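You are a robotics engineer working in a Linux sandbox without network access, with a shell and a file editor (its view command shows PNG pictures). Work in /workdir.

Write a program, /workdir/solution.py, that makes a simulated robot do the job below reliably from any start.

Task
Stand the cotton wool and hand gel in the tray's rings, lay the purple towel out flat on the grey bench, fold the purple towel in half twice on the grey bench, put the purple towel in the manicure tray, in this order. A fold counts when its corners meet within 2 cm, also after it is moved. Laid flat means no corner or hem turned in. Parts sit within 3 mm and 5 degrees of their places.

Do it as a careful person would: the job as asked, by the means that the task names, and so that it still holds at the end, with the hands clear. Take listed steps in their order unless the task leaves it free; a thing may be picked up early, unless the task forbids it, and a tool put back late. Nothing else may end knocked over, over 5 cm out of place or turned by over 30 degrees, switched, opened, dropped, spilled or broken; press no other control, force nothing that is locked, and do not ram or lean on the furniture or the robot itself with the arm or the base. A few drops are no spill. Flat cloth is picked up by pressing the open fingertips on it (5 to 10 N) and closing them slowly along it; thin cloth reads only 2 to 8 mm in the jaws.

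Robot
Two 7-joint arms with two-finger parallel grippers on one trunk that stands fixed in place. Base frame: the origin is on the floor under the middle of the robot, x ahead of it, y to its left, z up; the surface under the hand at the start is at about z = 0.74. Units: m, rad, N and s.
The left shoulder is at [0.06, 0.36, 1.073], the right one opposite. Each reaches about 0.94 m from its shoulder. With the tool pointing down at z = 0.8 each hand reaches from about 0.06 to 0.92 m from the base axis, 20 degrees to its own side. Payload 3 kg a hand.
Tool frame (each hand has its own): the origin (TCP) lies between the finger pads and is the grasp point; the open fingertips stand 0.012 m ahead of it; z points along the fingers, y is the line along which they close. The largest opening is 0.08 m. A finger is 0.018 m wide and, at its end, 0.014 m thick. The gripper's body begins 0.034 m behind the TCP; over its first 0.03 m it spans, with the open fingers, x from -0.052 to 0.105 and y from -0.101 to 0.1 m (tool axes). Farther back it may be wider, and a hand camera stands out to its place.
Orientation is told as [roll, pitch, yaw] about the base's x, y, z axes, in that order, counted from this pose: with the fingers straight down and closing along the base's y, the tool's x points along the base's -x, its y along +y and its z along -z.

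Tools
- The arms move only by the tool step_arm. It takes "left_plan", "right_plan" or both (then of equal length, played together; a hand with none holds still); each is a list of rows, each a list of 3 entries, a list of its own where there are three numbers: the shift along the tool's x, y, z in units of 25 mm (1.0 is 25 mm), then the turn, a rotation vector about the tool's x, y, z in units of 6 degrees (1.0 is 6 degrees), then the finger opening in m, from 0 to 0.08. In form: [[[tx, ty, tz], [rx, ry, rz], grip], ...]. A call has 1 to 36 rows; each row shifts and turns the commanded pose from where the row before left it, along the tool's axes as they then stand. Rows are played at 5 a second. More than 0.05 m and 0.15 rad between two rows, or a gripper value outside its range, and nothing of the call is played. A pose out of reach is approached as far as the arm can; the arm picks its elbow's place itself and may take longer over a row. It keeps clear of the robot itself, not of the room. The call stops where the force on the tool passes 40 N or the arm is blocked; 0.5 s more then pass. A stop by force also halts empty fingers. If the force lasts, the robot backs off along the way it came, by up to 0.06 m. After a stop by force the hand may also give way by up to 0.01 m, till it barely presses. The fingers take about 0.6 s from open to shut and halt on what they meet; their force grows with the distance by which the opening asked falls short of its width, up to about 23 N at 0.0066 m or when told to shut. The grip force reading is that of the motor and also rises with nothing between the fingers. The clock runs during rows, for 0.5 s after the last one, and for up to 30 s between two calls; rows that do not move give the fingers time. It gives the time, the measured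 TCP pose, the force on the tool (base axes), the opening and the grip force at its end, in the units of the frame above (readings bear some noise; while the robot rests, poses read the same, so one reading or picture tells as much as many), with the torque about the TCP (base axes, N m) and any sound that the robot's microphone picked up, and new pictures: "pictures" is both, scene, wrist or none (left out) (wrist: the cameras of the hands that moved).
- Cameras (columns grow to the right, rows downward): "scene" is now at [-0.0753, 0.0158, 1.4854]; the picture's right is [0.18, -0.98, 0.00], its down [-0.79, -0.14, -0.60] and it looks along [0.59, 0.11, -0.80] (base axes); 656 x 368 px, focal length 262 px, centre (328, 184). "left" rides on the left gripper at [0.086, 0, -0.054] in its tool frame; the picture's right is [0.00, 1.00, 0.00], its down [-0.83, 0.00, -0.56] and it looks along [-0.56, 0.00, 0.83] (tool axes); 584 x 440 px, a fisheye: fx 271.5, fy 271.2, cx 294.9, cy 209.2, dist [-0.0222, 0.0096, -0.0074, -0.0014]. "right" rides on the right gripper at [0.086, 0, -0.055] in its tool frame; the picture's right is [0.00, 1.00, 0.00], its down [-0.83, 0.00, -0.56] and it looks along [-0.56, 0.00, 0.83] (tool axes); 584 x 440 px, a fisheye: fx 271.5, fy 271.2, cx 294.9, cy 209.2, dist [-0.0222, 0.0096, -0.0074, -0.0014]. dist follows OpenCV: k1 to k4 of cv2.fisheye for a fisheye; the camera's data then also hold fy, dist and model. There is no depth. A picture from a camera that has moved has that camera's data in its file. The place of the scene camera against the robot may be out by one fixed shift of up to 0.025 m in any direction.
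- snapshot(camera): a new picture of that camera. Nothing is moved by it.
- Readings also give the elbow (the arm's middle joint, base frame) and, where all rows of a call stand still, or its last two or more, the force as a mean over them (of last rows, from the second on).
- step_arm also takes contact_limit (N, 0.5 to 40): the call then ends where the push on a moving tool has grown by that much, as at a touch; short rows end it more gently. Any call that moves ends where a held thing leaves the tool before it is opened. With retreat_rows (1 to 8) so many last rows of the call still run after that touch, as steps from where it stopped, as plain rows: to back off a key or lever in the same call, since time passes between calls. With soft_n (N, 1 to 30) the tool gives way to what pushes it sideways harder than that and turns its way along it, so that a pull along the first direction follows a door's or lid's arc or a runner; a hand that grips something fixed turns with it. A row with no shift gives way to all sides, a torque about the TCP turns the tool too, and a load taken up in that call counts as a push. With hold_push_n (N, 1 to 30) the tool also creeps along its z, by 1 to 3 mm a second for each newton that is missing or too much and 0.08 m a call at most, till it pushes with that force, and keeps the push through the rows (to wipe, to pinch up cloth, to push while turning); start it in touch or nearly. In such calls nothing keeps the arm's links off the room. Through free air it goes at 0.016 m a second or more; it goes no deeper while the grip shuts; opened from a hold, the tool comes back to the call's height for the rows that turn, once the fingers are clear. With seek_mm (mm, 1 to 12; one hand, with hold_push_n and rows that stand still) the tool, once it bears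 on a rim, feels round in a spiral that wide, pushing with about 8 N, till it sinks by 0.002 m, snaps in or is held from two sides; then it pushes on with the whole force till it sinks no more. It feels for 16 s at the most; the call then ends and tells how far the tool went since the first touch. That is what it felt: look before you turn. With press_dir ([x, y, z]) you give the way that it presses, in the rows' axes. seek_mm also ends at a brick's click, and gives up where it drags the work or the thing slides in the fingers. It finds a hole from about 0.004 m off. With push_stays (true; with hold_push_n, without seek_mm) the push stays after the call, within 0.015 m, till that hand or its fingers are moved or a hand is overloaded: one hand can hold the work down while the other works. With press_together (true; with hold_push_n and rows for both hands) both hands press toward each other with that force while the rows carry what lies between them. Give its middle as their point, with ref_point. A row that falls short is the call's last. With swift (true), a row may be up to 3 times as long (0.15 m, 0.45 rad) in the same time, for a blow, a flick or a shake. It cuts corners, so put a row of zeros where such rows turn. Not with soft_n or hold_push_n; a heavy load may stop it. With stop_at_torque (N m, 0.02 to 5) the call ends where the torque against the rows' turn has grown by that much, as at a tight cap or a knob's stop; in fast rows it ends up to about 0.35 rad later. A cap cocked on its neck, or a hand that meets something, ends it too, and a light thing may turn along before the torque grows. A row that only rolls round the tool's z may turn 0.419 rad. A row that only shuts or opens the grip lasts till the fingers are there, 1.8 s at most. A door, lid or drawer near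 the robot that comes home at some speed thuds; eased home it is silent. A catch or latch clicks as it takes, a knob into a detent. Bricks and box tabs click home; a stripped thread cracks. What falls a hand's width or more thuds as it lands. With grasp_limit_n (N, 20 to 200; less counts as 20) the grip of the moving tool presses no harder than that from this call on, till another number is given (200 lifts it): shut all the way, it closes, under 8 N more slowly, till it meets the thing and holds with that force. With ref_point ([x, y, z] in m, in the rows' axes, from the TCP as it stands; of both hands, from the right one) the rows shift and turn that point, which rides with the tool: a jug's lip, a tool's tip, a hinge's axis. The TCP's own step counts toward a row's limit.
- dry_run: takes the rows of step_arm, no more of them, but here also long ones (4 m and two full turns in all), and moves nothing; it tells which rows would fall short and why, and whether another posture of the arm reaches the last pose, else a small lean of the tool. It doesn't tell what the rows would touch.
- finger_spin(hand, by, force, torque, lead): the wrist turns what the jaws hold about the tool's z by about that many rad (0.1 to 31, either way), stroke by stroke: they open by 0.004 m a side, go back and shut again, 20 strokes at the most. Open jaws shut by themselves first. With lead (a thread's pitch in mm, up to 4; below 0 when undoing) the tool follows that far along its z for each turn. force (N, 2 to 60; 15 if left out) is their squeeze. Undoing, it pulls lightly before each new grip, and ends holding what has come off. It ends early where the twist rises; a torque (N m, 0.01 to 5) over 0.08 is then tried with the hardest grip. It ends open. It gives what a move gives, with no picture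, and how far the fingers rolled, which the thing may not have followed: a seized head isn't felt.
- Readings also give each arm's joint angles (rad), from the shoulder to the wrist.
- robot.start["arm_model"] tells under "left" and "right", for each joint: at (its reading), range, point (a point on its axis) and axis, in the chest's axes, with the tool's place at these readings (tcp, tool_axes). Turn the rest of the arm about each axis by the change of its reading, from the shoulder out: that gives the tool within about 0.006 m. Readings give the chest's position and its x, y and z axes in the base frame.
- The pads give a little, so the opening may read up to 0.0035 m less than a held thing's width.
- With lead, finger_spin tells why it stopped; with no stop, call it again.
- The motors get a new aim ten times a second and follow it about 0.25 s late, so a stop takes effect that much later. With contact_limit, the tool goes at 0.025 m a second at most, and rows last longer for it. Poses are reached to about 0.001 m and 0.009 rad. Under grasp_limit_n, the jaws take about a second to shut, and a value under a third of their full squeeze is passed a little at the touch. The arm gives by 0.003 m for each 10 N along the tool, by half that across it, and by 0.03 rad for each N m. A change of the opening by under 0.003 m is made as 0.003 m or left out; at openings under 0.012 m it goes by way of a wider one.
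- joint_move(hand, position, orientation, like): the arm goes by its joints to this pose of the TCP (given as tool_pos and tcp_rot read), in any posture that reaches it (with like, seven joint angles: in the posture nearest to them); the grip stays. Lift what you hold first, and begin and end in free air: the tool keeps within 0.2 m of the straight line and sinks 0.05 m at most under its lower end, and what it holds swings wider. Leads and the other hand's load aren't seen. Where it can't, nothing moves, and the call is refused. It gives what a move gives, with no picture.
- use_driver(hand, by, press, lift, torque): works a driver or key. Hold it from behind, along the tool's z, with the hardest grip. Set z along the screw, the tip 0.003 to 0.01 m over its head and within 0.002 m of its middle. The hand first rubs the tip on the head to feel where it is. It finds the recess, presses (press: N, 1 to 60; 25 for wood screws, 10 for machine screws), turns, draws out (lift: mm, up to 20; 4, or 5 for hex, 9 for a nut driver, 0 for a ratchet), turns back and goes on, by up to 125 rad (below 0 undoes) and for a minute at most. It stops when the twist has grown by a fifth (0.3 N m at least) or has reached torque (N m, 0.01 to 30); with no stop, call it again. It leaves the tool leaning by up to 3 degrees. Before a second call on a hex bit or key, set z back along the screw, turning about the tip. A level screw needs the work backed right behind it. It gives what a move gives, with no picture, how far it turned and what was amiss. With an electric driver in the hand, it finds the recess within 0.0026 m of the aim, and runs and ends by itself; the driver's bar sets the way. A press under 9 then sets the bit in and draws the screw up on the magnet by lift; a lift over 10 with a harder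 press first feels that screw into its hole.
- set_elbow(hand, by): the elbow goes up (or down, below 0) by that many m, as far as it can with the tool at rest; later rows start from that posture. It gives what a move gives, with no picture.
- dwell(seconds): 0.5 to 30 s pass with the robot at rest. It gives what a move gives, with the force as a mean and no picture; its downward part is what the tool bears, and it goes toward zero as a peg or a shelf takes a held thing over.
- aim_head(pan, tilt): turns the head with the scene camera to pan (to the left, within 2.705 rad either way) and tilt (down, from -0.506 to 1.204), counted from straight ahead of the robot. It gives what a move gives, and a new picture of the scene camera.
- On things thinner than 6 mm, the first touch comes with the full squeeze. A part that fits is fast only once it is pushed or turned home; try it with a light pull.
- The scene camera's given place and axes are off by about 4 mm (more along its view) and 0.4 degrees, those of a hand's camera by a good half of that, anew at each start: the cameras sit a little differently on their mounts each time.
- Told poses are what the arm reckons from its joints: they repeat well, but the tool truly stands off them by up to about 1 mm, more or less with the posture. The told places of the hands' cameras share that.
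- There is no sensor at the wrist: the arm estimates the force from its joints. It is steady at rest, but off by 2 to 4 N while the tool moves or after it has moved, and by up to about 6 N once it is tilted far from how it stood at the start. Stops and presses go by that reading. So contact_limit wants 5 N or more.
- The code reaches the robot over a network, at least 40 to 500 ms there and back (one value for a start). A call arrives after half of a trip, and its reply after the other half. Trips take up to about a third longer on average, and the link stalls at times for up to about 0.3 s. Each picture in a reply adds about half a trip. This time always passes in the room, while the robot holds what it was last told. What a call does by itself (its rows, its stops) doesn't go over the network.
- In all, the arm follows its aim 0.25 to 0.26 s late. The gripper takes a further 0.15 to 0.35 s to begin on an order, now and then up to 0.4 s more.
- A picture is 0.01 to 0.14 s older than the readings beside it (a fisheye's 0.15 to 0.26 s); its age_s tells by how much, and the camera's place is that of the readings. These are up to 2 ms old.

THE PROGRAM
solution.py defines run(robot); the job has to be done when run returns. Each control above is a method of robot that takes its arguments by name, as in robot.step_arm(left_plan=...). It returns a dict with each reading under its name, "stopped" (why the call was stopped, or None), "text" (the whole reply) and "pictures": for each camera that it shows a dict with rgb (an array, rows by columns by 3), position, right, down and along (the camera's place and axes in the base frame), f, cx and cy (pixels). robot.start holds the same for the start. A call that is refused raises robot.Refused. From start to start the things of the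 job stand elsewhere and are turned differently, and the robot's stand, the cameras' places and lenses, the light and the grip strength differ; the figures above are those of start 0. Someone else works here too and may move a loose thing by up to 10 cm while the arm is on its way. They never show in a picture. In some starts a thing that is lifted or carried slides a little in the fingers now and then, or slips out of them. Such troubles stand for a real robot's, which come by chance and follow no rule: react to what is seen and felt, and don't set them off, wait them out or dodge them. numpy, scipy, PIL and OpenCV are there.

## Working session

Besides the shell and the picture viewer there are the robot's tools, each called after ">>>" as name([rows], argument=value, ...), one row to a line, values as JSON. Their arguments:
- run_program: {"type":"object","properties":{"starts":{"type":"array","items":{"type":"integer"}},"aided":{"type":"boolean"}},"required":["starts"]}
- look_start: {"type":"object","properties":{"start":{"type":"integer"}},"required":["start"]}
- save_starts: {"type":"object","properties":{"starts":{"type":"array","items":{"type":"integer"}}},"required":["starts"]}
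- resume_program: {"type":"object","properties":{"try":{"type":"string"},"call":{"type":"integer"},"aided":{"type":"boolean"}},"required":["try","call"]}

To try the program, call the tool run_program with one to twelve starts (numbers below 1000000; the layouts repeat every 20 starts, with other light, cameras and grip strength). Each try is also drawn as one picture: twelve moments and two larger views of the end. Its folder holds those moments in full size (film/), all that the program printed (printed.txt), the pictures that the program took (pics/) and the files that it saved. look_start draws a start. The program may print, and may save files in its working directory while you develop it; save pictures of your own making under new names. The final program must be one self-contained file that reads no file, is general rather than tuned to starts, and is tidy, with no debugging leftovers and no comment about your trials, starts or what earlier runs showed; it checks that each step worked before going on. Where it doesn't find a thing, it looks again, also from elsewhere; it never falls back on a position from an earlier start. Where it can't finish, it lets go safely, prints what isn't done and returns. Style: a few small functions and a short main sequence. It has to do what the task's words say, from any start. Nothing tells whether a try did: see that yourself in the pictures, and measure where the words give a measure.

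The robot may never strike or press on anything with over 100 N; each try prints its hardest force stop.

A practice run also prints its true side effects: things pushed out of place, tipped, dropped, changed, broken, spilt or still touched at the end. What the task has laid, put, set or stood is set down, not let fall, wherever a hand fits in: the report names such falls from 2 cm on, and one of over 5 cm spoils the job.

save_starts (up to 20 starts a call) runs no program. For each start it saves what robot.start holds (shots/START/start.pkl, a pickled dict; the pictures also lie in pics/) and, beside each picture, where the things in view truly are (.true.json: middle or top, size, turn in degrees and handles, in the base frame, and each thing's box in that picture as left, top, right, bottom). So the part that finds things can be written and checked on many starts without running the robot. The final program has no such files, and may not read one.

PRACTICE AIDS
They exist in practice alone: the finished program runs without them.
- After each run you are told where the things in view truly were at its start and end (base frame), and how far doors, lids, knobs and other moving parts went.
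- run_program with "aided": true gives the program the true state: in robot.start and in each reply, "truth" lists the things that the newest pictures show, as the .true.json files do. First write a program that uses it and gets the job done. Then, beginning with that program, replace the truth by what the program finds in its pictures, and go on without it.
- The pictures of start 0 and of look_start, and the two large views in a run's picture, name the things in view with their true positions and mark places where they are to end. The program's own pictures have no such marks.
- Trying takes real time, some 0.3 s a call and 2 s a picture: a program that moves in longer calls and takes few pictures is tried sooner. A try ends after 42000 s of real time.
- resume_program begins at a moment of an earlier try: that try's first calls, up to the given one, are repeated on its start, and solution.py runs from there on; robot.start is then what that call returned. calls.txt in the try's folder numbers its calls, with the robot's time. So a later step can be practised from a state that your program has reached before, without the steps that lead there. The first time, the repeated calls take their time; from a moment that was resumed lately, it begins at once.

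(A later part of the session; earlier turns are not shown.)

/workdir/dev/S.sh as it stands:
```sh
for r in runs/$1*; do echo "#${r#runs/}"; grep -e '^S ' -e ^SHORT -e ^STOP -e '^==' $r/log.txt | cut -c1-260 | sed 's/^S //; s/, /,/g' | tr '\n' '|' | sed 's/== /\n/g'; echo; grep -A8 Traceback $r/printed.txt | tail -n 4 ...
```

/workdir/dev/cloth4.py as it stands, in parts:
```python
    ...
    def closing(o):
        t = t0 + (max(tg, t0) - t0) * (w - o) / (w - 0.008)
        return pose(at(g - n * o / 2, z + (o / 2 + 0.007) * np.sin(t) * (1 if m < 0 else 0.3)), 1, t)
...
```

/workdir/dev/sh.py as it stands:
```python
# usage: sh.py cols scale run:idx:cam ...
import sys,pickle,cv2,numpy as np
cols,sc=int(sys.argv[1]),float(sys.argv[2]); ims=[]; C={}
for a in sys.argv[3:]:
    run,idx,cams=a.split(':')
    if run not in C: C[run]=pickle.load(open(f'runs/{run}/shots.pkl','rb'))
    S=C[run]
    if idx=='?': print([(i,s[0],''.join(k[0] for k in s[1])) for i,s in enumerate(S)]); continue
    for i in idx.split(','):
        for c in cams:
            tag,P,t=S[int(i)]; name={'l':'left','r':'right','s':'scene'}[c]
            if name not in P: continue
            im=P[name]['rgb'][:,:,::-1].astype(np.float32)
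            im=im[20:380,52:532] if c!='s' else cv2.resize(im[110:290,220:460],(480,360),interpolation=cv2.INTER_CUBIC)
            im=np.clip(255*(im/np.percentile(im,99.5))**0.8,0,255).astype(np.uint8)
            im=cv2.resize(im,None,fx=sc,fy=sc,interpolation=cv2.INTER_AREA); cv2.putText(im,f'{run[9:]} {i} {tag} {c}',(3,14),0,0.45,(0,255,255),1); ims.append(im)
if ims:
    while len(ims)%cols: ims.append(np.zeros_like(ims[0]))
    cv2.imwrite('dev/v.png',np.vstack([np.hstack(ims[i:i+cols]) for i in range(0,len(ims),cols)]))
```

>>> run_program(starts=[101,103,104,107,108,109,110,111,112,115,116,118], aided=true)

```text
start 101: the program ran to its end; ended at 75 s after 29 calls; force stops 0; side effects: none; picture: runs/016_start101/film.png
truly, at the start (base frame, m): manicure tray middle [0.558, 0.272, 0.75], turned -90.0 degrees; cotton wool jar middle [0.533, 0.51, 0.774], turned -100.0 degrees; hand gel bottle middle [0.43, 0.478, 0.784], turned -105.0 degrees; purple towel middle [0.51, -0.133, 0.76], its own corners [[0.564, -0.098, 0.743], [0.498, -0.03, 0.743], [0.402, -0.053, 0.745], [0.455, -0.313, 0.753]], 35% lying open; grey bench top [0.647, -0.31, 0.74], turned 90.0 degrees; manicure tray top [0.559, 0.228, 0.744], turned 90.0 degrees; yellow powder jar middle [0.611, -0.39, 0.761], turned -90.0 degrees; black powder jar middle [0.546, -0.39, 0.761], turned -90.0 degrees; green lacquer bottle middle [0.676, -0.39, 0.774], turned -90.0 degrees; red lacquer bottle middle [0.741, -0.39, 0.774], turned -90.0 degrees; beige powder jar middle [0.611, -0.455, 0.761], turned -90.0 degrees; purple powder jar middle [0.546, -0.455, 0.761], turned -90.0 degrees; orange lacquer bottle middle [0.676, -0.455, 0.774], turned -90.0 degrees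; blue lacquer bottle middle [0.741, -0.455, 0.774], turned -90.0 degrees; stepped side middle [0.639, -0.519, 0.801], turned -90.0 degrees; stepped side middle [0.639, -0.571, 0.801], turned -90.0 degrees
truly, at the end (base frame, m): manicure tray middle [0.558, 0.272, 0.75], turned -90.0 degrees; cotton wool jar middle [0.533, 0.51, 0.774], turned -100.0 degrees; hand gel bottle middle [0.43, 0.478, 0.784], turned -105.0 degrees; purple towel middle [0.884, 0.229, 0.754], its own corners [[0.901, 0.176, 0.778], [0.902, 0.15, 0.78], [0.999, 0.159, 0.744], [0.977, 0.157, 0.757]], 28% lying open; grey bench top [0.647, -0.31, 0.74], turned 90.0 degrees; manicure tray top [0.559, 0.228, 0.744], turned 90.0 degrees; purple powder jar middle [0.546, -0.455, 0.761], turned -90.0 degrees; black powder jar middle [0.546, -0.39, 0.761], turned -90.0 degrees; beige powder jar middle [0.611, -0.455, 0.761], turned -90.0 degrees; stepped side middle [0.639, -0.519, 0.801], turned -90.0 degrees; yellow powder jar middle [0.611, -0.39, 0.761], turned -90.0 degrees; stepped side middle [0.639, -0.571, 0.801], turned -90.0 degrees; slotted block middle [0.639, -0.545, 0.748], turned -90.0 degrees; orange lacquer bottle middle [0.676, -0.455, 0.774], turned -90.0 degrees; silver glitter pot middle [0.551, -0.665, 0.753], turned -90.0 degrees; green lacquer bottle middle [0.676, -0.39, 0.774], turned -90.0 degrees

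start 103: the program ran to its end; ended at 83 s after 33 calls; force stops 0; side effects: mt towel is still touched; picture: runs/016_start103/film.png
truly, at the start (base frame, m): manicure tray middle [0.504, 0.308, 0.75], turned -96.0 degrees; cotton wool jar middle [0.5, 0.557, 0.774], turned -74.0 degrees; hand gel bottle middle [0.411, 0.505, 0.784], turned -104.0 degrees; purple towel middle [0.499, -0.025, 0.761], its own corners [[0.56, 0.004, 0.743], [0.517, 0.081, 0.743], [0.413, 0.075, 0.745], [0.415, -0.188, 0.753]], 33% lying open; grey bench top [0.647, -0.26, 0.74], turned 90.0 degrees; manicure tray top [0.5, 0.265, 0.744], turned 84.0 degrees; black powder jar middle [0.546, -0.34, 0.761], turned -90.0 degrees; yellow powder jar middle [0.611, -0.34, 0.761], turned -90.0 degrees; green lacquer bottle middle [0.676, -0.34, 0.774], turned -90.0 degrees; purple powder jar middle [0.546, -0.405, 0.761], turned -90.0 degrees; beige powder jar middle [0.611, -0.405, 0.761], turned -90.0 degrees; red lacquer bottle middle [0.741, -0.34, 0.774], turned -90.0 degrees; orange lacquer bottle middle [0.676, -0.405, 0.774], turned -90.0 degrees; blue lacquer bottle middle [0.741, -0.405, 0.774], turned -90.0 degrees; stepped side middle [0.639, -0.469, 0.801], turned -90.0 degrees
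truly, at the end (base frame, m): manicure tray middle [0.392, 0.336, 0.75], turned -103.0 degrees; cotton wool jar middle [0.5, 0.557, 0.774], turned -74.0 degrees; hand gel bottle middle [0.411, 0.505, 0.784], turned -104.0 degrees; purple towel middle [0.613, 0.253, 0.76], its own corners [[0.696, 0.192, 0.755], [0.661, 0.183, 0.761], [0.715, 0.18, 0.747], [0.707, 0.165, 0.753]], 23% lying open; grey bench top [0.647, -0.26, 0.74], turned 90.0 degrees; manicure tray top [0.382, 0.293, 0.744], turned 77.0 degrees; purple powder jar middle [0.546, -0.405, 0.761], turned -90.0 degrees; stepped side middle [0.639, -0.469, 0.801], turned -90.0 degrees; stepped side middle [0.639, -0.521, 0.801], turned -90.0 degrees; beige powder jar middle [0.611, -0.405, 0.761], turned -90.0 degrees; black powder jar middle [0.546, -0.34, 0.761], turned -90.0 degrees; silver glitter pot middle [0.551, -0.615, 0.753], turned -90.0 degrees; slotted block middle [0.639, -0.495, 0.748], turned -90.0 degrees; yellow powder jar middle [0.611, -0.34, 0.761], turned -90.0 degrees; orange lacquer bottle middle [0.676, -0.405, 0.774], turned -90.0 degrees; gold glitter pot middle [0.551, -0.685, 0.753], turned -90.0 degrees

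start 104: the program ran to its end; ended at 100 s after 38 calls; force stops 0; side effects: mt tray is still touched; picture: runs/016_start104/film.png
truly, at the start (base frame, m): manicure tray middle [0.477, 0.251, 0.75], turned -93.0 degrees; cotton wool jar middle [0.539, 0.506, 0.774], turned -76.0 degrees; hand gel bottle middle [0.425, 0.469, 0.784], turned -102.0 degrees; purple towel middle [0.506, -0.053, 0.761], its own corners [[0.56, -0.017, 0.743], [0.492, 0.046, 0.743], [0.395, 0.026, 0.748], [0.457, -0.232, 0.75]], 33% lying open; grey bench top [0.647, -0.31, 0.74], turned 90.0 degrees; manicure tray top [0.475, 0.207, 0.744], turned 87.0 degrees; black powder jar middle [0.546, -0.39, 0.761], turned -90.0 degrees; yellow powder jar middle [0.611, -0.39, 0.761], turned -90.0 degrees; green lacquer bottle middle [0.676, -0.39, 0.774], turned -90.0 degrees; red lacquer bottle middle [0.741, -0.39, 0.774], turned -90.0 degrees
truly, at the end (base frame, m): manicure tray middle [0.306, 0.281, 0.75], turned -103.0 degrees; cotton wool jar middle [0.539, 0.506, 0.774], turned -76.0 degrees; hand gel bottle middle [0.425, 0.469, 0.784], turned -102.0 degrees; purple towel middle [0.425, 0.198, 0.767], its own corners [[0.414, 0.312, 0.76], [0.349, 0.066, 0.743], [0.503, 0.234, 0.752], [0.484, 0.229, 0.776]], 25% lying open; grey bench top [0.647, -0.31, 0.74], turned 90.0 degrees; manicure tray top [0.296, 0.239, 0.744], turned 77.0 degrees; purple powder jar middle [0.546, -0.455, 0.761], turned -90.0 degrees; black powder jar middle [0.546, -0.39, 0.761], turned -90.0 degrees; beige powder jar middle [0.611, -0.455, 0.761], turned -90.0 degrees; stepped side middle [0.639, -0.519, 0.801], turned -90.0 degrees; yellow powder jar middle [0.611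, -0.39, 0.761], turned -90.0 degrees; stepped side middle [0.639, -0.571, 0.801], turned -90.0 degrees; slotted block middle [0.639, -0.545, 0.748], turned -90.0 degrees; orange lacquer bottle middle [0.676, -0.455, 0.774], turned -90.0 degrees; silver glitter pot middle [0.551, -0.665, 0.753], turned -90.0 degrees; green lacquer bottle middle [0.676, -0.39, 0.774], turned -90.0 degrees

start 107: the program ran to its end; ended at 88 s after 33 calls; force stops 1, the hardest at 46 N; side effects: mt towel is still touched; picture: runs/016_start107/film.png
truly, at the start (base frame, m): manicure tray middle [0.534, 0.255, 0.75], turned -101.0 degrees; cotton wool jar middle [0.536, 0.497, 0.774], turned -87.0 degrees; hand gel bottle middle [0.429, 0.493, 0.784], turned -103.0 degrees; purple towel middle [0.536, -0.093, 0.761], its own corners [[0.589, -0.059, 0.743], [0.521, 0.012, 0.743], [0.431, -0.01, 0.744], [0.477, -0.269, 0.753]], 36% lying open; grey bench top [0.647, -0.31, 0.74], turned 90.0 degrees; manicure tray top [0.526, 0.212, 0.744], turned 79.0 degrees; yellow powder jar middle [0.611, -0.39, 0.761], turned -90.0 degrees; green lacquer bottle middle [0.676, -0.39, 0.774], turned -90.0 degrees; black powder jar middle [0.546, -0.39, 0.761], turned -90.0 degrees; red lacquer bottle middle [0.741, -0.39, 0.774], turned -90.0 degrees; beige powder jar middle [0.611, -0.455, 0.761], turned -90.0 degrees; orange lacquer bottle middle [0.676, -0.455, 0.774], turned -90.0 degrees; purple powder jar middle [0.546, -0.455, 0.761], turned -90.0 degrees; blue lacquer bottle middle [0.741, -0.455, 0.774], turned -90.0 degrees; stepped side middle [0.639, -0.519, 0.801], turned -90.0 degrees; slotted block middle [0.639, -0.545, 0.748], turned -90.0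 degrees
truly, at the end (base frame, m): manicure tray middle [0.41, 0.305, 0.75], turned -110.0 degrees; cotton wool jar middle [0.536, 0.497, 0.774], turned -87.0 degrees; hand gel bottle middle [0.429, 0.493, 0.784], turned -103.0 degrees; purple towel middle [0.615, 0.184, 0.756], its own corners [[0.572, 0.185, 0.771], [0.74, 0.318, 0.748], [0.682, 0.043, 0.743], [0.612, 0.124, 0.746]], 33% lying open; grey bench top [0.647, -0.31, 0.74], turned 90.0 degrees; manicure tray top [0.396, 0.264, 0.744], turned 70.0 degrees; purple powder jar middle [0.546, -0.455, 0.761], turned -90.0 degrees; black powder jar middle [0.546, -0.39, 0.761], turned -90.0 degrees; beige powder jar middle [0.611, -0.455, 0.761], turned -90.0 degrees; stepped side middle [0.639, -0.519, 0.801], turned -90.0 degrees; yellow powder jar middle [0.611, -0.39, 0.761], turned -90.0 degrees; stepped side middle [0.639, -0.571, 0.801], turned -90.0 degrees; slotted block middle [0.639, -0.545, 0.748], turned -90.0 degrees; orange lacquer bottle middle [0.676, -0.455, 0.774], turned -90.0 degrees; silver glitter pot middle [0.551, -0.665, 0.753], turned -90.0 degrees; green lacquer bottle middle [0.676, -0.39, 0.774], turned -90.0 degrees

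start 108: the program ran to its end; ended at 84 s after 33 calls; force stops 1, the hardest at 40 N; side effects: mt tray is still touched; mt towel is still touched; picture: runs/016_start108/film.png
truly, at the start (base frame, m): manicure tray middle [0.497, 0.242, 0.75], turned -81.0 degrees; cotton wool jar middle [0.497, 0.507, 0.774], turned -90.0 degrees; hand gel bottle middle [0.431, 0.454, 0.784], turned -81.0 degrees; purple towel middle [0.455, -0.073, 0.763], its own corners [[0.521, -0.055, 0.743], [0.478, 0.027, 0.743], [0.355, 0.022, 0.745], [0.354, -0.227, 0.753]], 34% lying open; grey bench top [0.647, -0.31, 0.74], turned 90.0 degrees; manicure tray top [0.504, 0.199, 0.744], turned 99.0 degrees; yellow powder jar middle [0.611, -0.39, 0.761], turned -90.0 degrees; black powder jar middle [0.546, -0.39, 0.761], turned -90.0 degrees; green lacquer bottle middle [0.676, -0.39, 0.774], turned -90.0 degrees; red lacquer bottle middle [0.741, -0.39, 0.774], turned -90.0 degrees; beige powder jar middle [0.611, -0.455, 0.761], turned -90.0 degrees; purple powder jar middle [0.546, -0.455, 0.761], turned -90.0 degrees; orange lacquer bottle middle [0.676, -0.455, 0.774], turned -90.0 degrees; blue lacquer bottle middle [0.741, -0.455, 0.774], turned -90.0 degrees
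truly, at the end (base frame, m): manicure tray middle [0.371, 0.239, 0.75], turned -87.0 degrees; cotton wool jar middle [0.497, 0.507, 0.774], turned -90.0 degrees; hand gel bottle middle [0.431, 0.454, 0.784], turned -81.0 degrees; purple towel middle [0.635, 0.215, 0.754], its own corners [[0.72, 0.166, 0.758], [0.682, 0.14, 0.758], [0.778, 0.168, 0.744], [0.764, 0.163, 0.756]], 28% lying open; grey bench top [0.647, -0.31, 0.74], turned 90.0 degrees; manicure tray top [0.373, 0.195, 0.744], turned 93.0 degrees; purple powder jar middle [0.546, -0.455, 0.761], turned -90.0 degrees; black powder jar middle [0.546, -0.39, 0.761], turned -90.0 degrees; beige powder jar middle [0.611, -0.455, 0.761], turned -90.0 degrees; stepped side middle [0.639, -0.519, 0.801], turned -90.0 degrees; yellow powder jar middle [0.611, -0.39, 0.761], turned -90.0 degrees; stepped side middle [0.639, -0.571, 0.801], turned -90.0 degrees; slotted block middle [0.639, -0.545, 0.748], turned -90.0 degrees; orange lacquer bottle middle [0.676, -0.455, 0.774], turned -90.0 degrees; silver glitter pot middle [0.551, -0.665, 0.753], turned -90.0 degrees; green lacquer bottle middle [0.676, -0.39, 0.774], turned -90.0 degrees

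start 109: the program ran to its end; ended at 76 s after 31 calls; force stops 2, the hardest at 64 N; side effects: mt tray is still touched; picture: runs/016_start109/film.png
truly, at the start (base frame, m): manicure tray middle [0.438, 0.242, 0.75], turned -93.0 degrees; cotton wool jar middle [0.509, 0.446, 0.774], turned -94.0 degrees; hand gel bottle middle [0.418, 0.471, 0.784], turned -61.0 degrees; purple towel middle [0.476, -0.068, 0.761], its own corners [[0.529, -0.029, 0.743], [0.46, 0.031, 0.743], [0.362, 0.008, 0.746], [0.431, -0.247, 0.751]], 33% lying open; grey bench top [0.647, -0.31, 0.74], turned 90.0 degrees; manicure tray top [0.436, 0.199, 0.744], turned 87.0 degrees; black powder jar middle [0.546, -0.39, 0.761], turned -90.0 degrees; yellow powder jar middle [0.611, -0.39, 0.761], turned -90.0 degrees; green lacquer bottle middle [0.676, -0.39, 0.774], turned -90.0 degrees; red lacquer bottle middle [0.741, -0.39, 0.774], turned -90.0 degrees; purple powder jar middle [0.546, -0.455, 0.761], turned -90.0 degrees; beige powder jar middle [0.611, -0.455, 0.761], turned -90.0 degrees; orange lacquer bottle middle [0.676, -0.455, 0.774], turned -90.0 degrees
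truly, at the end (base frame, m): manicure tray middle [0.438, 0.242, 0.75], turned -93.0 degrees; cotton wool jar middle [0.509, 0.446, 0.774], turned -94.0 degrees; hand gel bottle middle [0.418, 0.471, 0.784], turned -61.0 degrees; purple towel middle [0.633, 0.067, 0.748], its own corners [[0.576, -0.17, 0.745], [0.412, 0.045, 0.744], [0.764, 0.242, 0.743], [0.832, 0.163, 0.751]], 66% lying open; grey bench top [0.647, -0.31, 0.74], turned 90.0 degrees; manicure tray top [0.436, 0.199, 0.744], turned 87.0 degrees; purple powder jar middle [0.546, -0.455, 0.761], turned -90.0 degrees; black powder jar middle [0.546, -0.39, 0.761], turned -90.0 degrees; beige powder jar middle [0.611, -0.455, 0.761], turned -90.0 degrees; stepped side middle [0.639, -0.519, 0.801], turned -90.0 degrees; yellow powder jar middle [0.611, -0.39, 0.761], turned -90.0 degrees; stepped side middle [0.639, -0.571, 0.801], turned -90.0 degrees; slotted block middle [0.639, -0.545, 0.748], turned -90.0 degrees; orange lacquer bottle middle [0.676, -0.455, 0.774], turned -90.0 degrees; silver glitter pot middle [0.551, -0.665, 0.753], turned -90.0 degrees; green lacquer bottle middle [0.676, -0.39, 0.774], turned -90.0 degrees

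start 110: the program ran to its end; ended at 107 s after 37 calls; force stops 1, the hardest at 69 N; side effects: mt tray is still touched; picture: runs/016_start110/film.png
truly, at the start (base frame, m): manicure tray middle [0.464, 0.257, 0.75], turned -99.0 degrees; cotton wool jar middle [0.504, 0.5, 0.774], turned -93.0 degrees; hand gel bottle middle [0.411, 0.483, 0.784], turned -97.0 degrees; purple towel middle [0.486, -0.085, 0.761], its own corners [[0.553, -0.063, 0.743], [0.502, 0.017, 0.743], [0.419, 0.033, 0.758], [0.378, -0.227, 0.752]], 33% lying open; grey bench top [0.647, -0.31, 0.74], turned 90.0 degrees; manicure tray top [0.457, 0.214, 0.744], turned 81.0 degrees; black powder jar middle [0.546, -0.39, 0.761], turned -90.0 degrees; yellow powder jar middle [0.611, -0.39, 0.761], turned -90.0 degrees; green lacquer bottle middle [0.676, -0.39, 0.774], turned -90.0 degrees; red lacquer bottle middle [0.741, -0.39, 0.774], turned -90.0 degrees; purple powder jar middle [0.546, -0.455, 0.761], turned -90.0 degrees; beige powder jar middle [0.611, -0.455, 0.761], turned -90.0 degrees; orange lacquer bottle middle [0.676, -0.455, 0.774], turned -90.0 degrees
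truly, at the end (base frame, m): manicure tray middle [0.316, 0.305, 0.75], turned -107.0 degrees; cotton wool jar middle [0.504, 0.5, 0.774], turned -93.0 degrees; hand gel bottle middle [0.411, 0.483, 0.784], turned -97.0 degrees; purple towel middle [0.487, 0.211, 0.758], its own corners [[0.536, 0.147, 0.762], [0.502, 0.135, 0.764], [0.626, 0.125, 0.743], [0.606, 0.12, 0.756]], 31% lying open; grey bench top [0.647, -0.31, 0.74], turned 90.0 degrees; manicure tray top [0.303, 0.263, 0.744], turned 73.0 degrees; purple powder jar middle [0.546, -0.455, 0.761], turned -90.0 degrees; black powder jar middle [0.546, -0.39, 0.761], turned -90.0 degrees; beige powder jar middle [0.611, -0.455, 0.761], turned -90.0 degrees; stepped side middle [0.639, -0.519, 0.801], turned -90.0 degrees; yellow powder jar middle [0.611, -0.39, 0.761], turned -90.0 degrees; stepped side middle [0.639, -0.571, 0.801], turned -90.0 degrees; slotted block middle [0.639, -0.545, 0.748], turned -90.0 degrees; orange lacquer bottle middle [0.676, -0.455, 0.774], turned -90.0 degrees; silver glitter pot middle [0.551, -0.665, 0.753], turned -90.0 degrees; green lacquer bottle middle [0.676, -0.39, 0.774], turned -90.0 degrees

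start 111: the program ran to its end; ended at 99 s after 37 calls; force stops 1, the hardest at 80 N; side effects: mt tray is still touched; picture: runs/016_start111/film.png
truly, at the start (base frame, m): manicure tray middle [0.438, 0.243, 0.75], turned -88.0 degrees; cotton wool jar middle [0.527, 0.471, 0.774], turned -106.0 degrees; hand gel bottle middle [0.409, 0.493, 0.784], turned -85.0 degrees; purple towel middle [0.459, -0.07, 0.764], its own corners [[0.51, -0.03, 0.743], [0.436, 0.026, 0.743], [0.338, -0.01, 0.744], [0.409, -0.241, 0.754]], 32% lying open; grey bench top [0.647, -0.31, 0.74], turned 90.0 degrees; manicure tray top [0.439, 0.2, 0.744], turned 92.0 degrees; green lacquer bottle middle [0.676, -0.39, 0.774], turned -90.0 degrees; yellow powder jar middle [0.611, -0.39, 0.761], turned -90.0 degrees; red lacquer bottle middle [0.741, -0.39, 0.774], turned -90.0 degrees; black powder jar middle [0.546, -0.39, 0.761], turned -90.0 degrees; orange lacquer bottle middle [0.676, -0.455, 0.774], turned -90.0 degrees; beige powder jar middle [0.611, -0.455, 0.761], turned -90.0 degrees; blue lacquer bottle middle [0.741, -0.455, 0.774], turned -90.0 degrees; purple powder jar middle [0.546, -0.455, 0.761], turned -90.0 degrees; stepped side middle [0.639, -0.519, 0.801], turned -90.0 degrees
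truly, at the end (base frame, m): manicure tray middle [0.298, 0.26, 0.75], turned -98.0 degrees; cotton wool jar middle [0.527, 0.471, 0.774], turned -106.0 degrees; hand gel bottle middle [0.409, 0.493, 0.784], turned -85.0 degrees; purple towel middle [0.399, 0.157, 0.77], its own corners [[0.305, 0.138, 0.792], [0.489, 0.147, 0.752], [0.549, 0.11, 0.743], [0.427, 0.035, 0.743]], 25% lying open; grey bench top [0.647, -0.31, 0.74], turned 90.0 degrees; manicure tray top [0.292, 0.217, 0.744], turned 82.0 degrees; purple powder jar middle [0.546, -0.455, 0.761], turned -90.0 degrees; black powder jar middle [0.546, -0.39, 0.761], turned -90.0 degrees; beige powder jar middle [0.611, -0.455, 0.761], turned -90.0 degrees; stepped side middle [0.639, -0.519, 0.801], turned -90.0 degrees; yellow powder jar middle [0.611, -0.39, 0.761], turned -90.0 degrees; stepped side middle [0.639, -0.571, 0.801], turned -90.0 degrees; slotted block middle [0.639, -0.545, 0.748], turned -90.0 degrees; orange lacquer bottle middle [0.676, -0.455, 0.774], turned -90.0 degrees; silver glitter pot middle [0.551, -0.665, 0.753], turned -90.0 degrees; green lacquer bottle middle [0.676, -0.39, 0.774], turned -90.0 degrees

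start 112: the program ran to its end; ended at 102 s after 37 calls; force stops 0; side effects: mt tray is still touched; picture: runs/016_start112/film.png
truly, at the start (base frame, m): manicure tray middle [0.466, 0.263, 0.75], turned -83.0 degrees; cotton wool jar middle [0.491, 0.48, 0.774], turned -67.0 degrees; hand gel bottle middle [0.403, 0.467, 0.784], turned -74.0 degrees; purple towel middle [0.503, -0.045, 0.762], its own corners [[0.567, -0.014, 0.743], [0.517, 0.06, 0.743], [0.391, 0.034, 0.75], [0.421, -0.201, 0.753]], 31% lying open; grey bench top [0.647, -0.31, 0.74], turned 90.0 degrees; manicure tray top [0.471, 0.22, 0.744], turned 97.0 degrees; black powder jar middle [0.546, -0.39, 0.761], turned -90.0 degrees; yellow powder jar middle [0.611, -0.39, 0.761], turned -90.0 degrees; green lacquer bottle middle [0.676, -0.39, 0.774], turned -90.0 degrees; purple powder jar middle [0.546, -0.455, 0.761], turned -90.0 degrees; beige powder jar middle [0.611, -0.455, 0.761], turned -90.0 degrees; red lacquer bottle middle [0.741, -0.39, 0.774], turned -90.0 degrees; orange lacquer bottle middle [0.676, -0.455, 0.774], turned -90.0 degrees
truly, at the end (base frame, m): manicure tray middle [0.304, 0.273, 0.75], turned -94.0 degrees; cotton wool jar middle [0.491, 0.48, 0.774], turned -67.0 degrees; hand gel bottle middle [0.403, 0.467, 0.784], turned -74.0 degrees; purple towel middle [0.411, 0.16, 0.764], its own corners [[0.535, 0.086, 0.743], [0.369, 0.072, 0.743], [0.527, 0.23, 0.743], [0.517, 0.143, 0.743]], 32% lying open; grey bench top [0.647, -0.31, 0.74], turned 90.0 degrees; manicure tray top [0.301, 0.23, 0.744], turned 86.0 degrees; purple powder jar middle [0.546, -0.455, 0.761], turned -90.0 degrees; black powder jar middle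 [0.546, -0.39, 0.761], turned -90.0 degrees; beige powder jar middle [0.611, -0.455, 0.761], turned -90.0 degrees; stepped side middle [0.639, -0.519, 0.801], turned -90.0 degrees; yellow powder jar middle [0.611, -0.39, 0.761], turned -90.0 degrees; stepped side middle [0.639, -0.571, 0.801], turned -90.0 degrees; slotted block middle [0.639, -0.545, 0.748], turned -90.0 degrees; orange lacquer bottle middle [0.676, -0.455, 0.774], turned -90.0 degrees; silver glitter pot middle [0.551, -0.665, 0.753], turned -90.0 degrees; green lacquer bottle middle [0.676, -0.39, 0.774], turned -90.0 degrees

start 115: the program ran to its end; ended at 98 s after 37 calls; force stops 0; side effects: none; picture: runs/016_start115/film.png
truly, at the start (base frame, m): manicure tray middle [0.491, 0.269, 0.75], turned -88.0 degrees; cotton wool jar middle [0.501, 0.473, 0.774], turned -78.0 degrees; hand gel bottle middle [0.404, 0.49, 0.784], turned -73.0 degrees; purple towel middle [0.476, -0.181, 0.761], its own corners [[0.525, -0.136, 0.743], [0.457, -0.076, 0.743], [0.359, -0.113, 0.745], [0.446, -0.361, 0.753]], 34% lying open; grey bench top [0.647, -0.31, 0.74], turned 90.0 degrees; manicure tray top [0.492, 0.225, 0.744], turned 92.0 degrees; green lacquer bottle middle [0.676, -0.39, 0.774], turned -90.0 degrees; yellow powder jar middle [0.611, -0.39, 0.761], turned -90.0 degrees; red lacquer bottle middle [0.741, -0.39, 0.774], turned -90.0 degrees; black powder jar middle [0.546, -0.39, 0.761], turned -90.0 degrees; orange lacquer bottle middle [0.676, -0.455, 0.774], turned -90.0 degrees; beige powder jar middle [0.611, -0.455, 0.761], turned -90.0 degrees; blue lacquer bottle middle [0.741, -0.455, 0.774], turned -90.0 degrees; purple powder jar middle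 [0.546, -0.455, 0.761], turned -90.0 degrees; stepped side middle [0.639, -0.519, 0.801], turned -90.0 degrees
truly, at the end (base frame, m): manicure tray middle [0.491, 0.269, 0.75], turned -88.0 degrees; cotton wool jar middle [0.501, 0.473, 0.774], turned -78.0 degrees; hand gel bottle middle [0.404, 0.49, 0.784], turned -73.0 degrees; purple towel middle [0.559, 0.205, 0.756], its own corners [[0.435, 0.251, 0.747], [0.653, 0.351, 0.764], [0.735, 0.088, 0.743], [0.566, 0.116, 0.747]], 56% lying open; grey bench top [0.647, -0.31, 0.74], turned 90.0 degrees; manicure tray top [0.492, 0.225, 0.744], turned 92.0 degrees; purple powder jar middle [0.546, -0.455, 0.761], turned -90.0 degrees; black powder jar middle [0.546, -0.39, 0.761], turned -90.0 degrees; beige powder jar middle [0.611, -0.455, 0.761], turned -90.0 degrees; stepped side middle [0.639, -0.519, 0.801], turned -90.0 degrees; yellow powder jar middle [0.611, -0.39, 0.761], turned -90.0 degrees; stepped side middle [0.639, -0.571, 0.801], turned -90.0 degrees; slotted block middle [0.639, -0.545, 0.748], turned -90.0 degrees; orange lacquer bottle middle [0.676, -0.455, 0.774], turned -90.0 degrees; silver glitter pot middle [0.551, -0.665, 0.753], turned -90.0 degrees; green lacquer bottle middle [0.676, -0.39, 0.774], turned -90.0 degrees

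start 116: the program ran to its end; ended at 88 s after 36 calls; force stops 1, the hardest at 67 N; side effects: mt tray is still touched; picture: runs/016_start116/film.png
truly, at the start (base frame, m): manicure tray middle [0.485, 0.267, 0.75], turned -90.0 degrees; cotton wool jar middle [0.492, 0.48, 0.774], turned -97.0 degrees; hand gel bottle middle [0.402, 0.473, 0.784], turned -60.0 degrees; purple towel middle [0.519, -0.044, 0.761], its own corners [[0.586, -0.026, 0.743], [0.543, 0.05, 0.743], [0.462, 0.066, 0.744], [0.396, -0.163, 0.754]], 31% lying open; grey bench top [0.647, -0.31, 0.74], turned 90.0 degrees; manicure tray top [0.485, 0.224, 0.744], turned 90.0 degrees; black powder jar middle [0.546, -0.39, 0.761], turned -90.0 degrees; yellow powder jar middle [0.611, -0.39, 0.761], turned -90.0 degrees; green lacquer bottle middle [0.676, -0.39, 0.774], turned -90.0 degrees; purple powder jar middle [0.546, -0.455, 0.761], turned -90.0 degrees; beige powder jar middle [0.611, -0.455, 0.761], turned -90.0 degrees; red lacquer bottle middle [0.741, -0.39, 0.774], turned -90.0 degrees; orange lacquer bottle middle [0.676, -0.455, 0.774], turned -90.0 degrees
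truly, at the end (base frame, m): manicure tray middle [0.317, 0.285, 0.75], turned -98.0 degrees; cotton wool jar middle [0.492, 0.48, 0.774], turned -97.0 degrees; hand gel bottle middle [0.402, 0.473, 0.784], turned -60.0 degrees; purple towel middle [0.472, 0.247, 0.765], its own corners [[0.404, 0.227, 0.753], [0.54, 0.339, 0.761], [0.604, 0.297, 0.743], [0.602, 0.218, 0.751]], 30% lying open; grey bench top [0.647, -0.31, 0.74], turned 90.0 degrees; manicure tray top [0.311, 0.242, 0.744], turned 82.0 degrees; purple powder jar middle [0.546, -0.455, 0.761], turned -90.0 degrees; black powder jar middle [0.546, -0.39, 0.761], turned -90.0 degrees; beige powder jar middle [0.611, -0.455, 0.761], turned -90.0 degrees; stepped side middle [0.639, -0.519, 0.801], turned -90.0 degrees; yellow powder jar middle [0.611, -0.39, 0.761], turned -90.0 degrees; stepped side middle [0.639, -0.571, 0.801], turned -90.0 degrees; slotted block middle [0.639, -0.545, 0.748], turned -90.0 degrees; orange lacquer bottle middle [0.676, -0.455, 0.774], turned -90.0 degrees; silver glitter pot middle [0.551, -0.665, 0.753], turned -90.0 degrees; green lacquer bottle middle [0.676, -0.39, 0.774], turned -90.0 degrees

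start 118: the program ran to its end; ended at 26 s after 8 calls; force stops 0; side effects: none; picture: runs/016_start118/film.png
truly, at the start (base frame, m): manicure tray middle [0.509, 0.267, 0.75], turned -95.0 degrees; cotton wool jar middle [0.51, 0.498, 0.774], turned -68.0 degrees; hand gel bottle middle [0.417, 0.498, 0.784], turned -95.0 degrees; purple towel middle [0.515, -0.133, 0.761], its own corners [[0.563, -0.097, 0.743], [0.503, -0.029, 0.743], [0.405, -0.058, 0.745], [0.472, -0.313, 0.753]], 34% lying open; grey bench top [0.647, -0.31, 0.74], turned 90.0 degrees; manicure tray top [0.505, 0.224, 0.744], turned 85.0 degrees; black powder jar middle [0.546, -0.39, 0.761], turned -90.0 degrees; yellow powder jar middle [0.611, -0.39, 0.761], turned -90.0 degrees; green lacquer bottle middle [0.676, -0.39, 0.774], turned -90.0 degrees; purple powder jar middle [0.546, -0.455, 0.761], turned -90.0 degrees; beige powder jar middle [0.611, -0.455, 0.761], turned -90.0 degrees; orange lacquer bottle middle [0.676, -0.455, 0.774], turned -90.0 degrees; red lacquer bottle middle [0.741, -0.39, 0.774], turned -90.0 degrees; stepped side middle [0.639, -0.519, 0.801], turned -90.0 degrees
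truly, at the end (base frame, m): manicure tray middle [0.509, 0.267, 0.75], turned -95.0 degrees; cotton wool jar middle [0.51, 0.498, 0.774], turned -68.0 degrees; hand gel bottle middle [0.417, 0.498, 0.784], turned -95.0 degrees; purple towel middle [0.539, -0.117, 0.743], its own corners [[0.324, -0.259, 0.745], [0.322, 0.019, 0.744], [0.755, 0.018, 0.743], [0.757, -0.249, 0.746]], 100% lying open; grey bench top [0.647, -0.31, 0.74], turned 90.0 degrees; manicure tray top [0.505, 0.224, 0.744], turned 85.0 degrees; red lacquer bottle middle [0.741, -0.39, 0.774], turned -90.0 degrees; green lacquer bottle middle [0.676, -0.39, 0.774], turned -90.0 degrees; yellow powder jar middle [0.611, -0.39, 0.761], turned -90.0 degrees; blue lacquer bottle middle [0.741, -0.455, 0.774], turned -90.0 degrees; orange lacquer bottle middle [0.676, -0.455, 0.774], turned -90.0 degrees; black powder jar middle [0.546, -0.39, 0.761], turned -90.0 degrees; beige powder jar middle [0.611, -0.455, 0.761], turned -90.0 degrees; stepped side middle [0.639, -0.519, 0.801], turned -90.0 degrees; purple powder jar middle [0.546, -0.455, 0.761], turned -90.0 degrees; rack nut middle [0.771, -0.52, 0.746], turned -90.0 degrees
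```

```bash
cd /workdir; sh dev/S.sh 016 | sed 's/pinch F[^|]*|flat 1.0[^|]*|//; s/(1 is at the shoulder)//; s/hand out of reach,approached as far as the arm can//' | grep -v '^$' | cut -c1-430
```

```text
#016_start101
fold1|pinch F [7,6] o [4.0,4.5] dt 2.4|fold1 far [-21,5] near [-18,-23] y -66|
fold2|(0.01,0,0,0)|F 5 o 9.0 z 13.0 3.0|o 8.9 drag [-3.0,-2.0] tilt 0.00|opened a -21 -107 -115 c 5 -16 8 z 4 17 27 32 MAX 115|brushed a -20 -99 -95 c 7 -2 23 z 4 17 37 40 MAX 98|
transfer|zc 0.805|staged a -22 -98 -97 c 2 -17 9 z 4 17 38 40 MAX 99|SHORT 0.0724 ['left : row 2 (row 2: the arm is stretched; short by 0.028 m and 0.052 rad)'] [[0.195,1.382,-0.183,0.405,0.215,1.253,0.108],[-0.298,-0.236,0.019,2.531,0.007,0.848,-1.484]]|
#016_start103
fold1|pinch F [6,6] o [3.8,4.1] dt 2.0|fold1 far [-4,16] near [-11,-15] y -54|
fold2|(0.01,0,0.3,0.5)|F 4 o 8.4 z 8.0 3.0|o 7.4 drag [-2.0,-1.0] tilt 0.50|opened a -4 -102 -108 c 16 3 11 z 7 13 33 28 MAX 108|brushed a -1 -9 -34 c 16 1 22 z 7 8 17 20 MAX 40|
transfer|zc 0.805|staged a -3 -9 -37 c 16 0 18 z 7 8 17 20 MAX 41|F 3 miss [46.0,-4.0] deg -1 size 180 144|pinch F [16] o [8.4] dt 2.2|scooped a -2 -10 -42 c 15 0 18 z 7 8 17 21 MAX 45|SHORT 0.0137 [] [[0.363,0.475,0.052,2.374,1.358,-0.124,0.492]]|
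#016_start104
fold1|pinch F [5,4] o [3.6,2.9] dt 2.0|fold1 far [-15,5] near [-13,-24] y -64|
fold2|(0.01,0.5,0,0)|F 3 o 5.5 z 5.0 14.0|o 4.1 drag [0.0,0.0] tilt 0.01|opened a -15 -102 -253 c 4 -49 32 z 3 11 20 8 MAX 254|brushed a -15 -46 -253 c 4 -19 32 z 3 11 39 7 MAX 254|
transfer|zc 0.79|staged a -12 8 -121 c -11 -61 -234 z 3 10 39 9 MAX 263|F 1 miss [74.0,-182.0] deg 31 size 132 313|pinch F [4] o [12.0] dt 2.7|scooped a -10 11 -112 c -13 -57 -216 z 3 11 35 9 MAX 243|in a -23 -92 -85 c 2 -82 80 z 3 13 21 90 MAX 162|FINAL a -19 -93 -145 c 6 -73 176 z 12 36 20 3 MAX 254|at [-52.0,-7.0] deg -9 size 145 298|
#016_start107
pinch F [4,0] o [3.4,8.0] dt 2.1|STOP stopped in row 9 (right hand): the held thing left the tool; the commanded pose is now the measured one|flat 0.47 [414.0,336.0,749.0,603.0] [3.0,3.0,9.0,3.0]|
fold1|STOP stopped in row 3 (left hand): the force on the tool passed its limit at 46 N (the readings are from after the |pinch F [20,10] o [18.6,21.3] dt 1.2|fold1 far [86,-70] near [114,9] y 5|
fold2|(0.01,0.5,0.3,0.5)|F 6 o 8.4 z 6.0 3.0|o 8.0 drag [2.0,0.0] tilt 0.50|opened a 110 -63 -144 c -17 -21 -208 z 3 3 25 15 MAX 317|brushed a 112 -56 -120 c -1 -26 -227 z 3 3 23 17 MAX 323|
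transfer|zc 0.79|staged a 77 -30 85 c 85 -64 -208 z 3 3 35 3 MAX 293|F 1 miss [57.0,-26.0] deg -12 size 152 282|pinch F [11] o [10.6] dt 3.3|scooped a 64 -28 77 c 88 -68 -218 z 3 3 18 3 MAX 306|SHORT 0.0124 [] [[0.442,0.532,-0.047,2.4,0.445,-0.126,1.33]]|
#016_start108
fold1|pinch F [6,4] o [4.1,4.1] dt 2.0|fold1 far [-15,5] near [-17,-16] y -65|
fold2|(-0.012,0,0,0)|STOP stopped in row 3 (right hand): the force on the tool passed its limit at 40 N (the readings are from after the|F 2 o 11.2 z 7.0 5.0|o 8.8 drag [-2.0,0.0] tilt 0.01|opened a -15 -52 -40 c 4 -13 12 z 5 17 53 39 MAX 53|brushed a -13 2 -27 c 4 -12 14 z 5 11 25 21 MAX 38|
transfer|zc 0.79|staged a -13 3 -28 c 3 -12 14 z 5 11 26 21 MAX 40|F 5 miss [44.0,8.0] deg -3 size 195 152|pinch F [15] o [7.1] dt 2.2|scooped a -14 -6 -44 c 4 -10 13 z 5 13 24 22 MAX 45|SHORT 0.0147 [] [[0.757,0.541,-0.393,2.477,-0.002,-0.131,-0.967]]|
#016_start109
fold1|pinch F [5,2] o [2.3,9.0] dt 2.1|STOP stopped in row 4 (left hand): the held thing left the tool; the commanded pose is now the measured one|fold1 far [-12,87] near [4,276] y 24|
fold2|(-0.012,0,0.3,0.5)|STOP stopped in row 3 (right hand): the force on the tool passed its limit at 40 N (the readings are from after the|STOP stopped in row 3 (right hand): the force on the tool passed its limit at 64 N (the readings are from after the|F 1 o 37.6 z 4.0 4.0|o 0.0 drag [0.0,0.0] tilt 0.30|opened a -17 -436 -423 c 87 179 -97 z 3 12 5 4 MAX 471|brushed a -17 -436 -423 c 87 179 -97 z 3 12 5 4 MAX 471|
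transfer|zc 0.805|staged a 72 -166 -341 c 75 421 215 z 3 11 5 4 MAX 452|F -1 miss [-27.0,-57.0] deg -31 size 150 333|SHORT 0.0177 [] [[0.646,0.663,-0.215,2.023,0.552,0.319,0.927]]|
#016_start110
fold1|pinch F [5,3] o [3.6,5.0] dt 2.3|fold1 far [-14,7] near [-15,-24] y -71|
fold2|(-0.012,0.5,0,0)|STOP stopped in row 3 (right hand): the force on the tool passed its limit at 69 N (the readings are from after the|F 11 o 30.0 z 15.0 3.0|o 5.5 drag [0.0,1.0] tilt 0.00|opened a -16 -37 -49 c 8 -25 0 z 3 16 47 38 MAX 49|brushed a -16 -17 -43 c 8 -16 8 z 3 16 28 29 MAX 43|
transfer|zc 0.79|staged a -16 -16 -43 c 8 -17 5 z 3 16 28 29 MAX 43|F 5 miss [18.0,-8.0] deg 2 size 211 151|pinch F [12] o [11.0] dt 3.1|scooped a -16 -18 -46 c 9 -14 8 z 3 16 28 29 MAX 47|in a -20 -93 -125 c 8 -7 10 z 3 16 22 26 MAX 125|FINAL a -19 -92 -124 c 8 -8 10 z 3 16 22 24 MAX 124|at [50.0,-7.0] deg -3 size 259 155|
#016_start111
fold1|pinch F [4,6] o [4.2,3.6] dt 2.5|STOP stopped in row 4 (left hand): the held thing left the tool; the commanded pose is now the measured one|fold1 far [-16,90] near [-9,276] y 21|
fold2|(-0.012,0,0.3,0.5)|STOP stopped in row 3 (right hand): the force on the tool passed its limit at 80 N (the readings are from after the|F 5 o 34.4 z 4.0 5.0|o 2.5 drag [0.0,-1.0] tilt 0.30|opened a -14 -203 -65 c 90 79 -57 z 3 5 20 3 MAX 218|brushed a -15 -198 -65 c 90 68 -61 z 3 5 20 3 MAX 209|
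transfer|zc 0.79|staged a -17 -193 -61 c 84 47 -66 z 3 6 21 3 MAX 198|F 2 miss [3.0,1.0] deg -3 size 230 237|pinch F [2] o [11.5] dt 2.7|scooped a -17 -191 -60 c 83 53 -69 z 3 6 20 3 MAX 198|in a -126 -227 -60 c 73 -66 -37 z 3 3 40 14 MAX 236|FINAL a -125 -243 -59 c 71 -36 -39 z 3 3 52 12 MAX 245|at [-29.0,-45.0] deg -30 size 268 181|
#016_start112
pinch F [4,4] o [4.2,4.6] dt 2.1|flat 0.99 [318.0,324.0,757.0,752.0] [3.0,4.0,3.0,13.0]|
fold1|pinch F [7,8] o [1.0,4.2] dt 2.7|STOP stopped in row 3 (left hand): the held thing left the tool; the commanded pose is now the measured one|fold1 far [-15,86] near [-2,276] y 22|
fold2|(0.01,0,0.3,0.5)|F 1 o 0.0 z 3.0 5.0|o 0.0 drag [0.0,0.0] tilt 0.40|opened a -17 -435 -412 c 85 174 -94 z 3 12 3 4 MAX 468|brushed a -17 -435 -412 c 85 174 -94 z 3 12 3 4 MAX 468|
transfer|zc 0.79|staged a 89 -151 -336 c 80 436 234 z 3 10 3 4 MAX 461|F -2 miss [-6.0,-67.0] deg -31 size 136 293|pinch F [1] o [8.8] dt 2.7|scooped a 109 -143 -312 c 81 434 220 z 3 11 3 4 MAX 456|in a 14 32 -138 c 92 153 144 z 3 8 4 3 MAX 199|FINAL a -21 -10 -176 c 85 144 138 z 3 3 3 3 MAX 223|at [-60.0,-63.0] deg -4 size 211 244|
#016_start115
fold1|pinch F [5,3] o [2.5,7.6] dt 2.0|STOP stopped in row 3 (left hand): the held thing left the tool; the commanded pose is now the measured one|fold1 far [-4,88] near [0,276] y 15|
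fold2|(0.01,0.5,0.3,0.5)|F 0 o 2.8 z 3.0 3.0|STOP stopped in row 6 (right hand): the held thing left the tool; the commanded pose is now the measured one|o 0.0 drag [0.0,0.0] tilt 0.05|opened a -5 -418 -370 c 89 118 -7 z 3 7 3 3 MAX 434|brushed a -5 -418 -370 c 89 118 -7 z 3 7 3 3 MAX 434|
transfer|zc 0.805|staged a -58 -303 -281 c 64 -68 -246 z 3 7 3 3 MAX 381|F 2 miss [30.0,-147.0] deg 35 size 215 355|pinch F [0] o [6.7] dt 2.3|scooped a -59 -282 -281 c 64 -55 -246 z 3 7 3 3 MAX 380|in a -168 -295 -73 c -34 -173 -266 z 3 6 7 24 MAX 342|FINAL a -168 -294 -73 c -34 -173 -266 z 3 7 7 24 MAX 341|at [70.0,-36.0] deg 11 size 308 273|
#016_start116
fold1|pinch F [6,5] o [2.7,4.1] dt 1.9|STOP stopped in row 3 (left hand): the held thing left the tool; the commanded pose is now the measured one|fold1 far [-15,93] near [-2,276] y 26|
fold2|(-0.012,0,0.3,0.5)|STOP stopped in row 4 (right hand): the force on the tool passed its limit at 67 N (the readings are from after the|F 8 o 21.3 z 5.0 3.0|o 2.4 drag [1.0,1.0] tilt 0.31|opened a -15 -211 -66 c 90 53 -52 z 3 9 14 9 MAX 218|brushed a -15 -211 -66 c 89 53 -53 z 3 9 14 9 MAX 218|
transfer|zc 0.79|staged a -4 -203 -70 c 87 68 -49 z 3 10 15 8 MAX 214|F 6 miss [32.0,-9.0] deg -1 size 195 249|pinch F [10] o [8.9] dt 2.3|scooped a 0 -169 -71 c 87 78 -51 z 3 10 6 6 MAX 186|in a 0 -187 -65 c 73 67 -46 z 3 11 23 15 MAX 198|SHORT 0.0543 ['left : row 8 (row 8: joint 5,6 at its end ; short by 0.01 m and 0.017 rad)'] [[0.005,0.384,0.44,2.234,2.852,-0.572,-0.908]]|
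#016_start118
pinch F [2,4] o [4.0,4.7] dt 2.0|SHORT 0.0145 [] [[0.375,0.857,0.152,1.29,-0.147,1.011,-1.005],[0.082,0.606,0.096,1.723,-0.087,0.817,-1.344]]|
```

```bash
cd /workdir
python3 dev/sh.py 1 1 016_start110:?:l; python3 dev/sh.py 4 0.8 016_start110:9,10,11,12:l 016_start110:13:ls 016_start110:14:l 016_start103:11:l 016_start103:5,6,7,8:r 2>/dev/null
```

```text
[(0, 'survey', 'rl'), (1, 'pinched', 'rl'), (2, 'brushed', 'rl'), (3, 'pinched', 'rl'), (4, 'released', 'rl'), (5, 'pinched', 'r'), (6, 'down', 'r'), (7, 'opened', 'r'), (8, 'brushed', 'r'), (9, 'survey', 'rl'), (10, 'pushed', 'l'), (11, 'survey', 'rl'), (12, 'pinched', 'l'), (13, 'midway', 'sl'), (14, 'in', 'l'), (15, 'out', 'l'), (16, 'survey', 'rl')]
```

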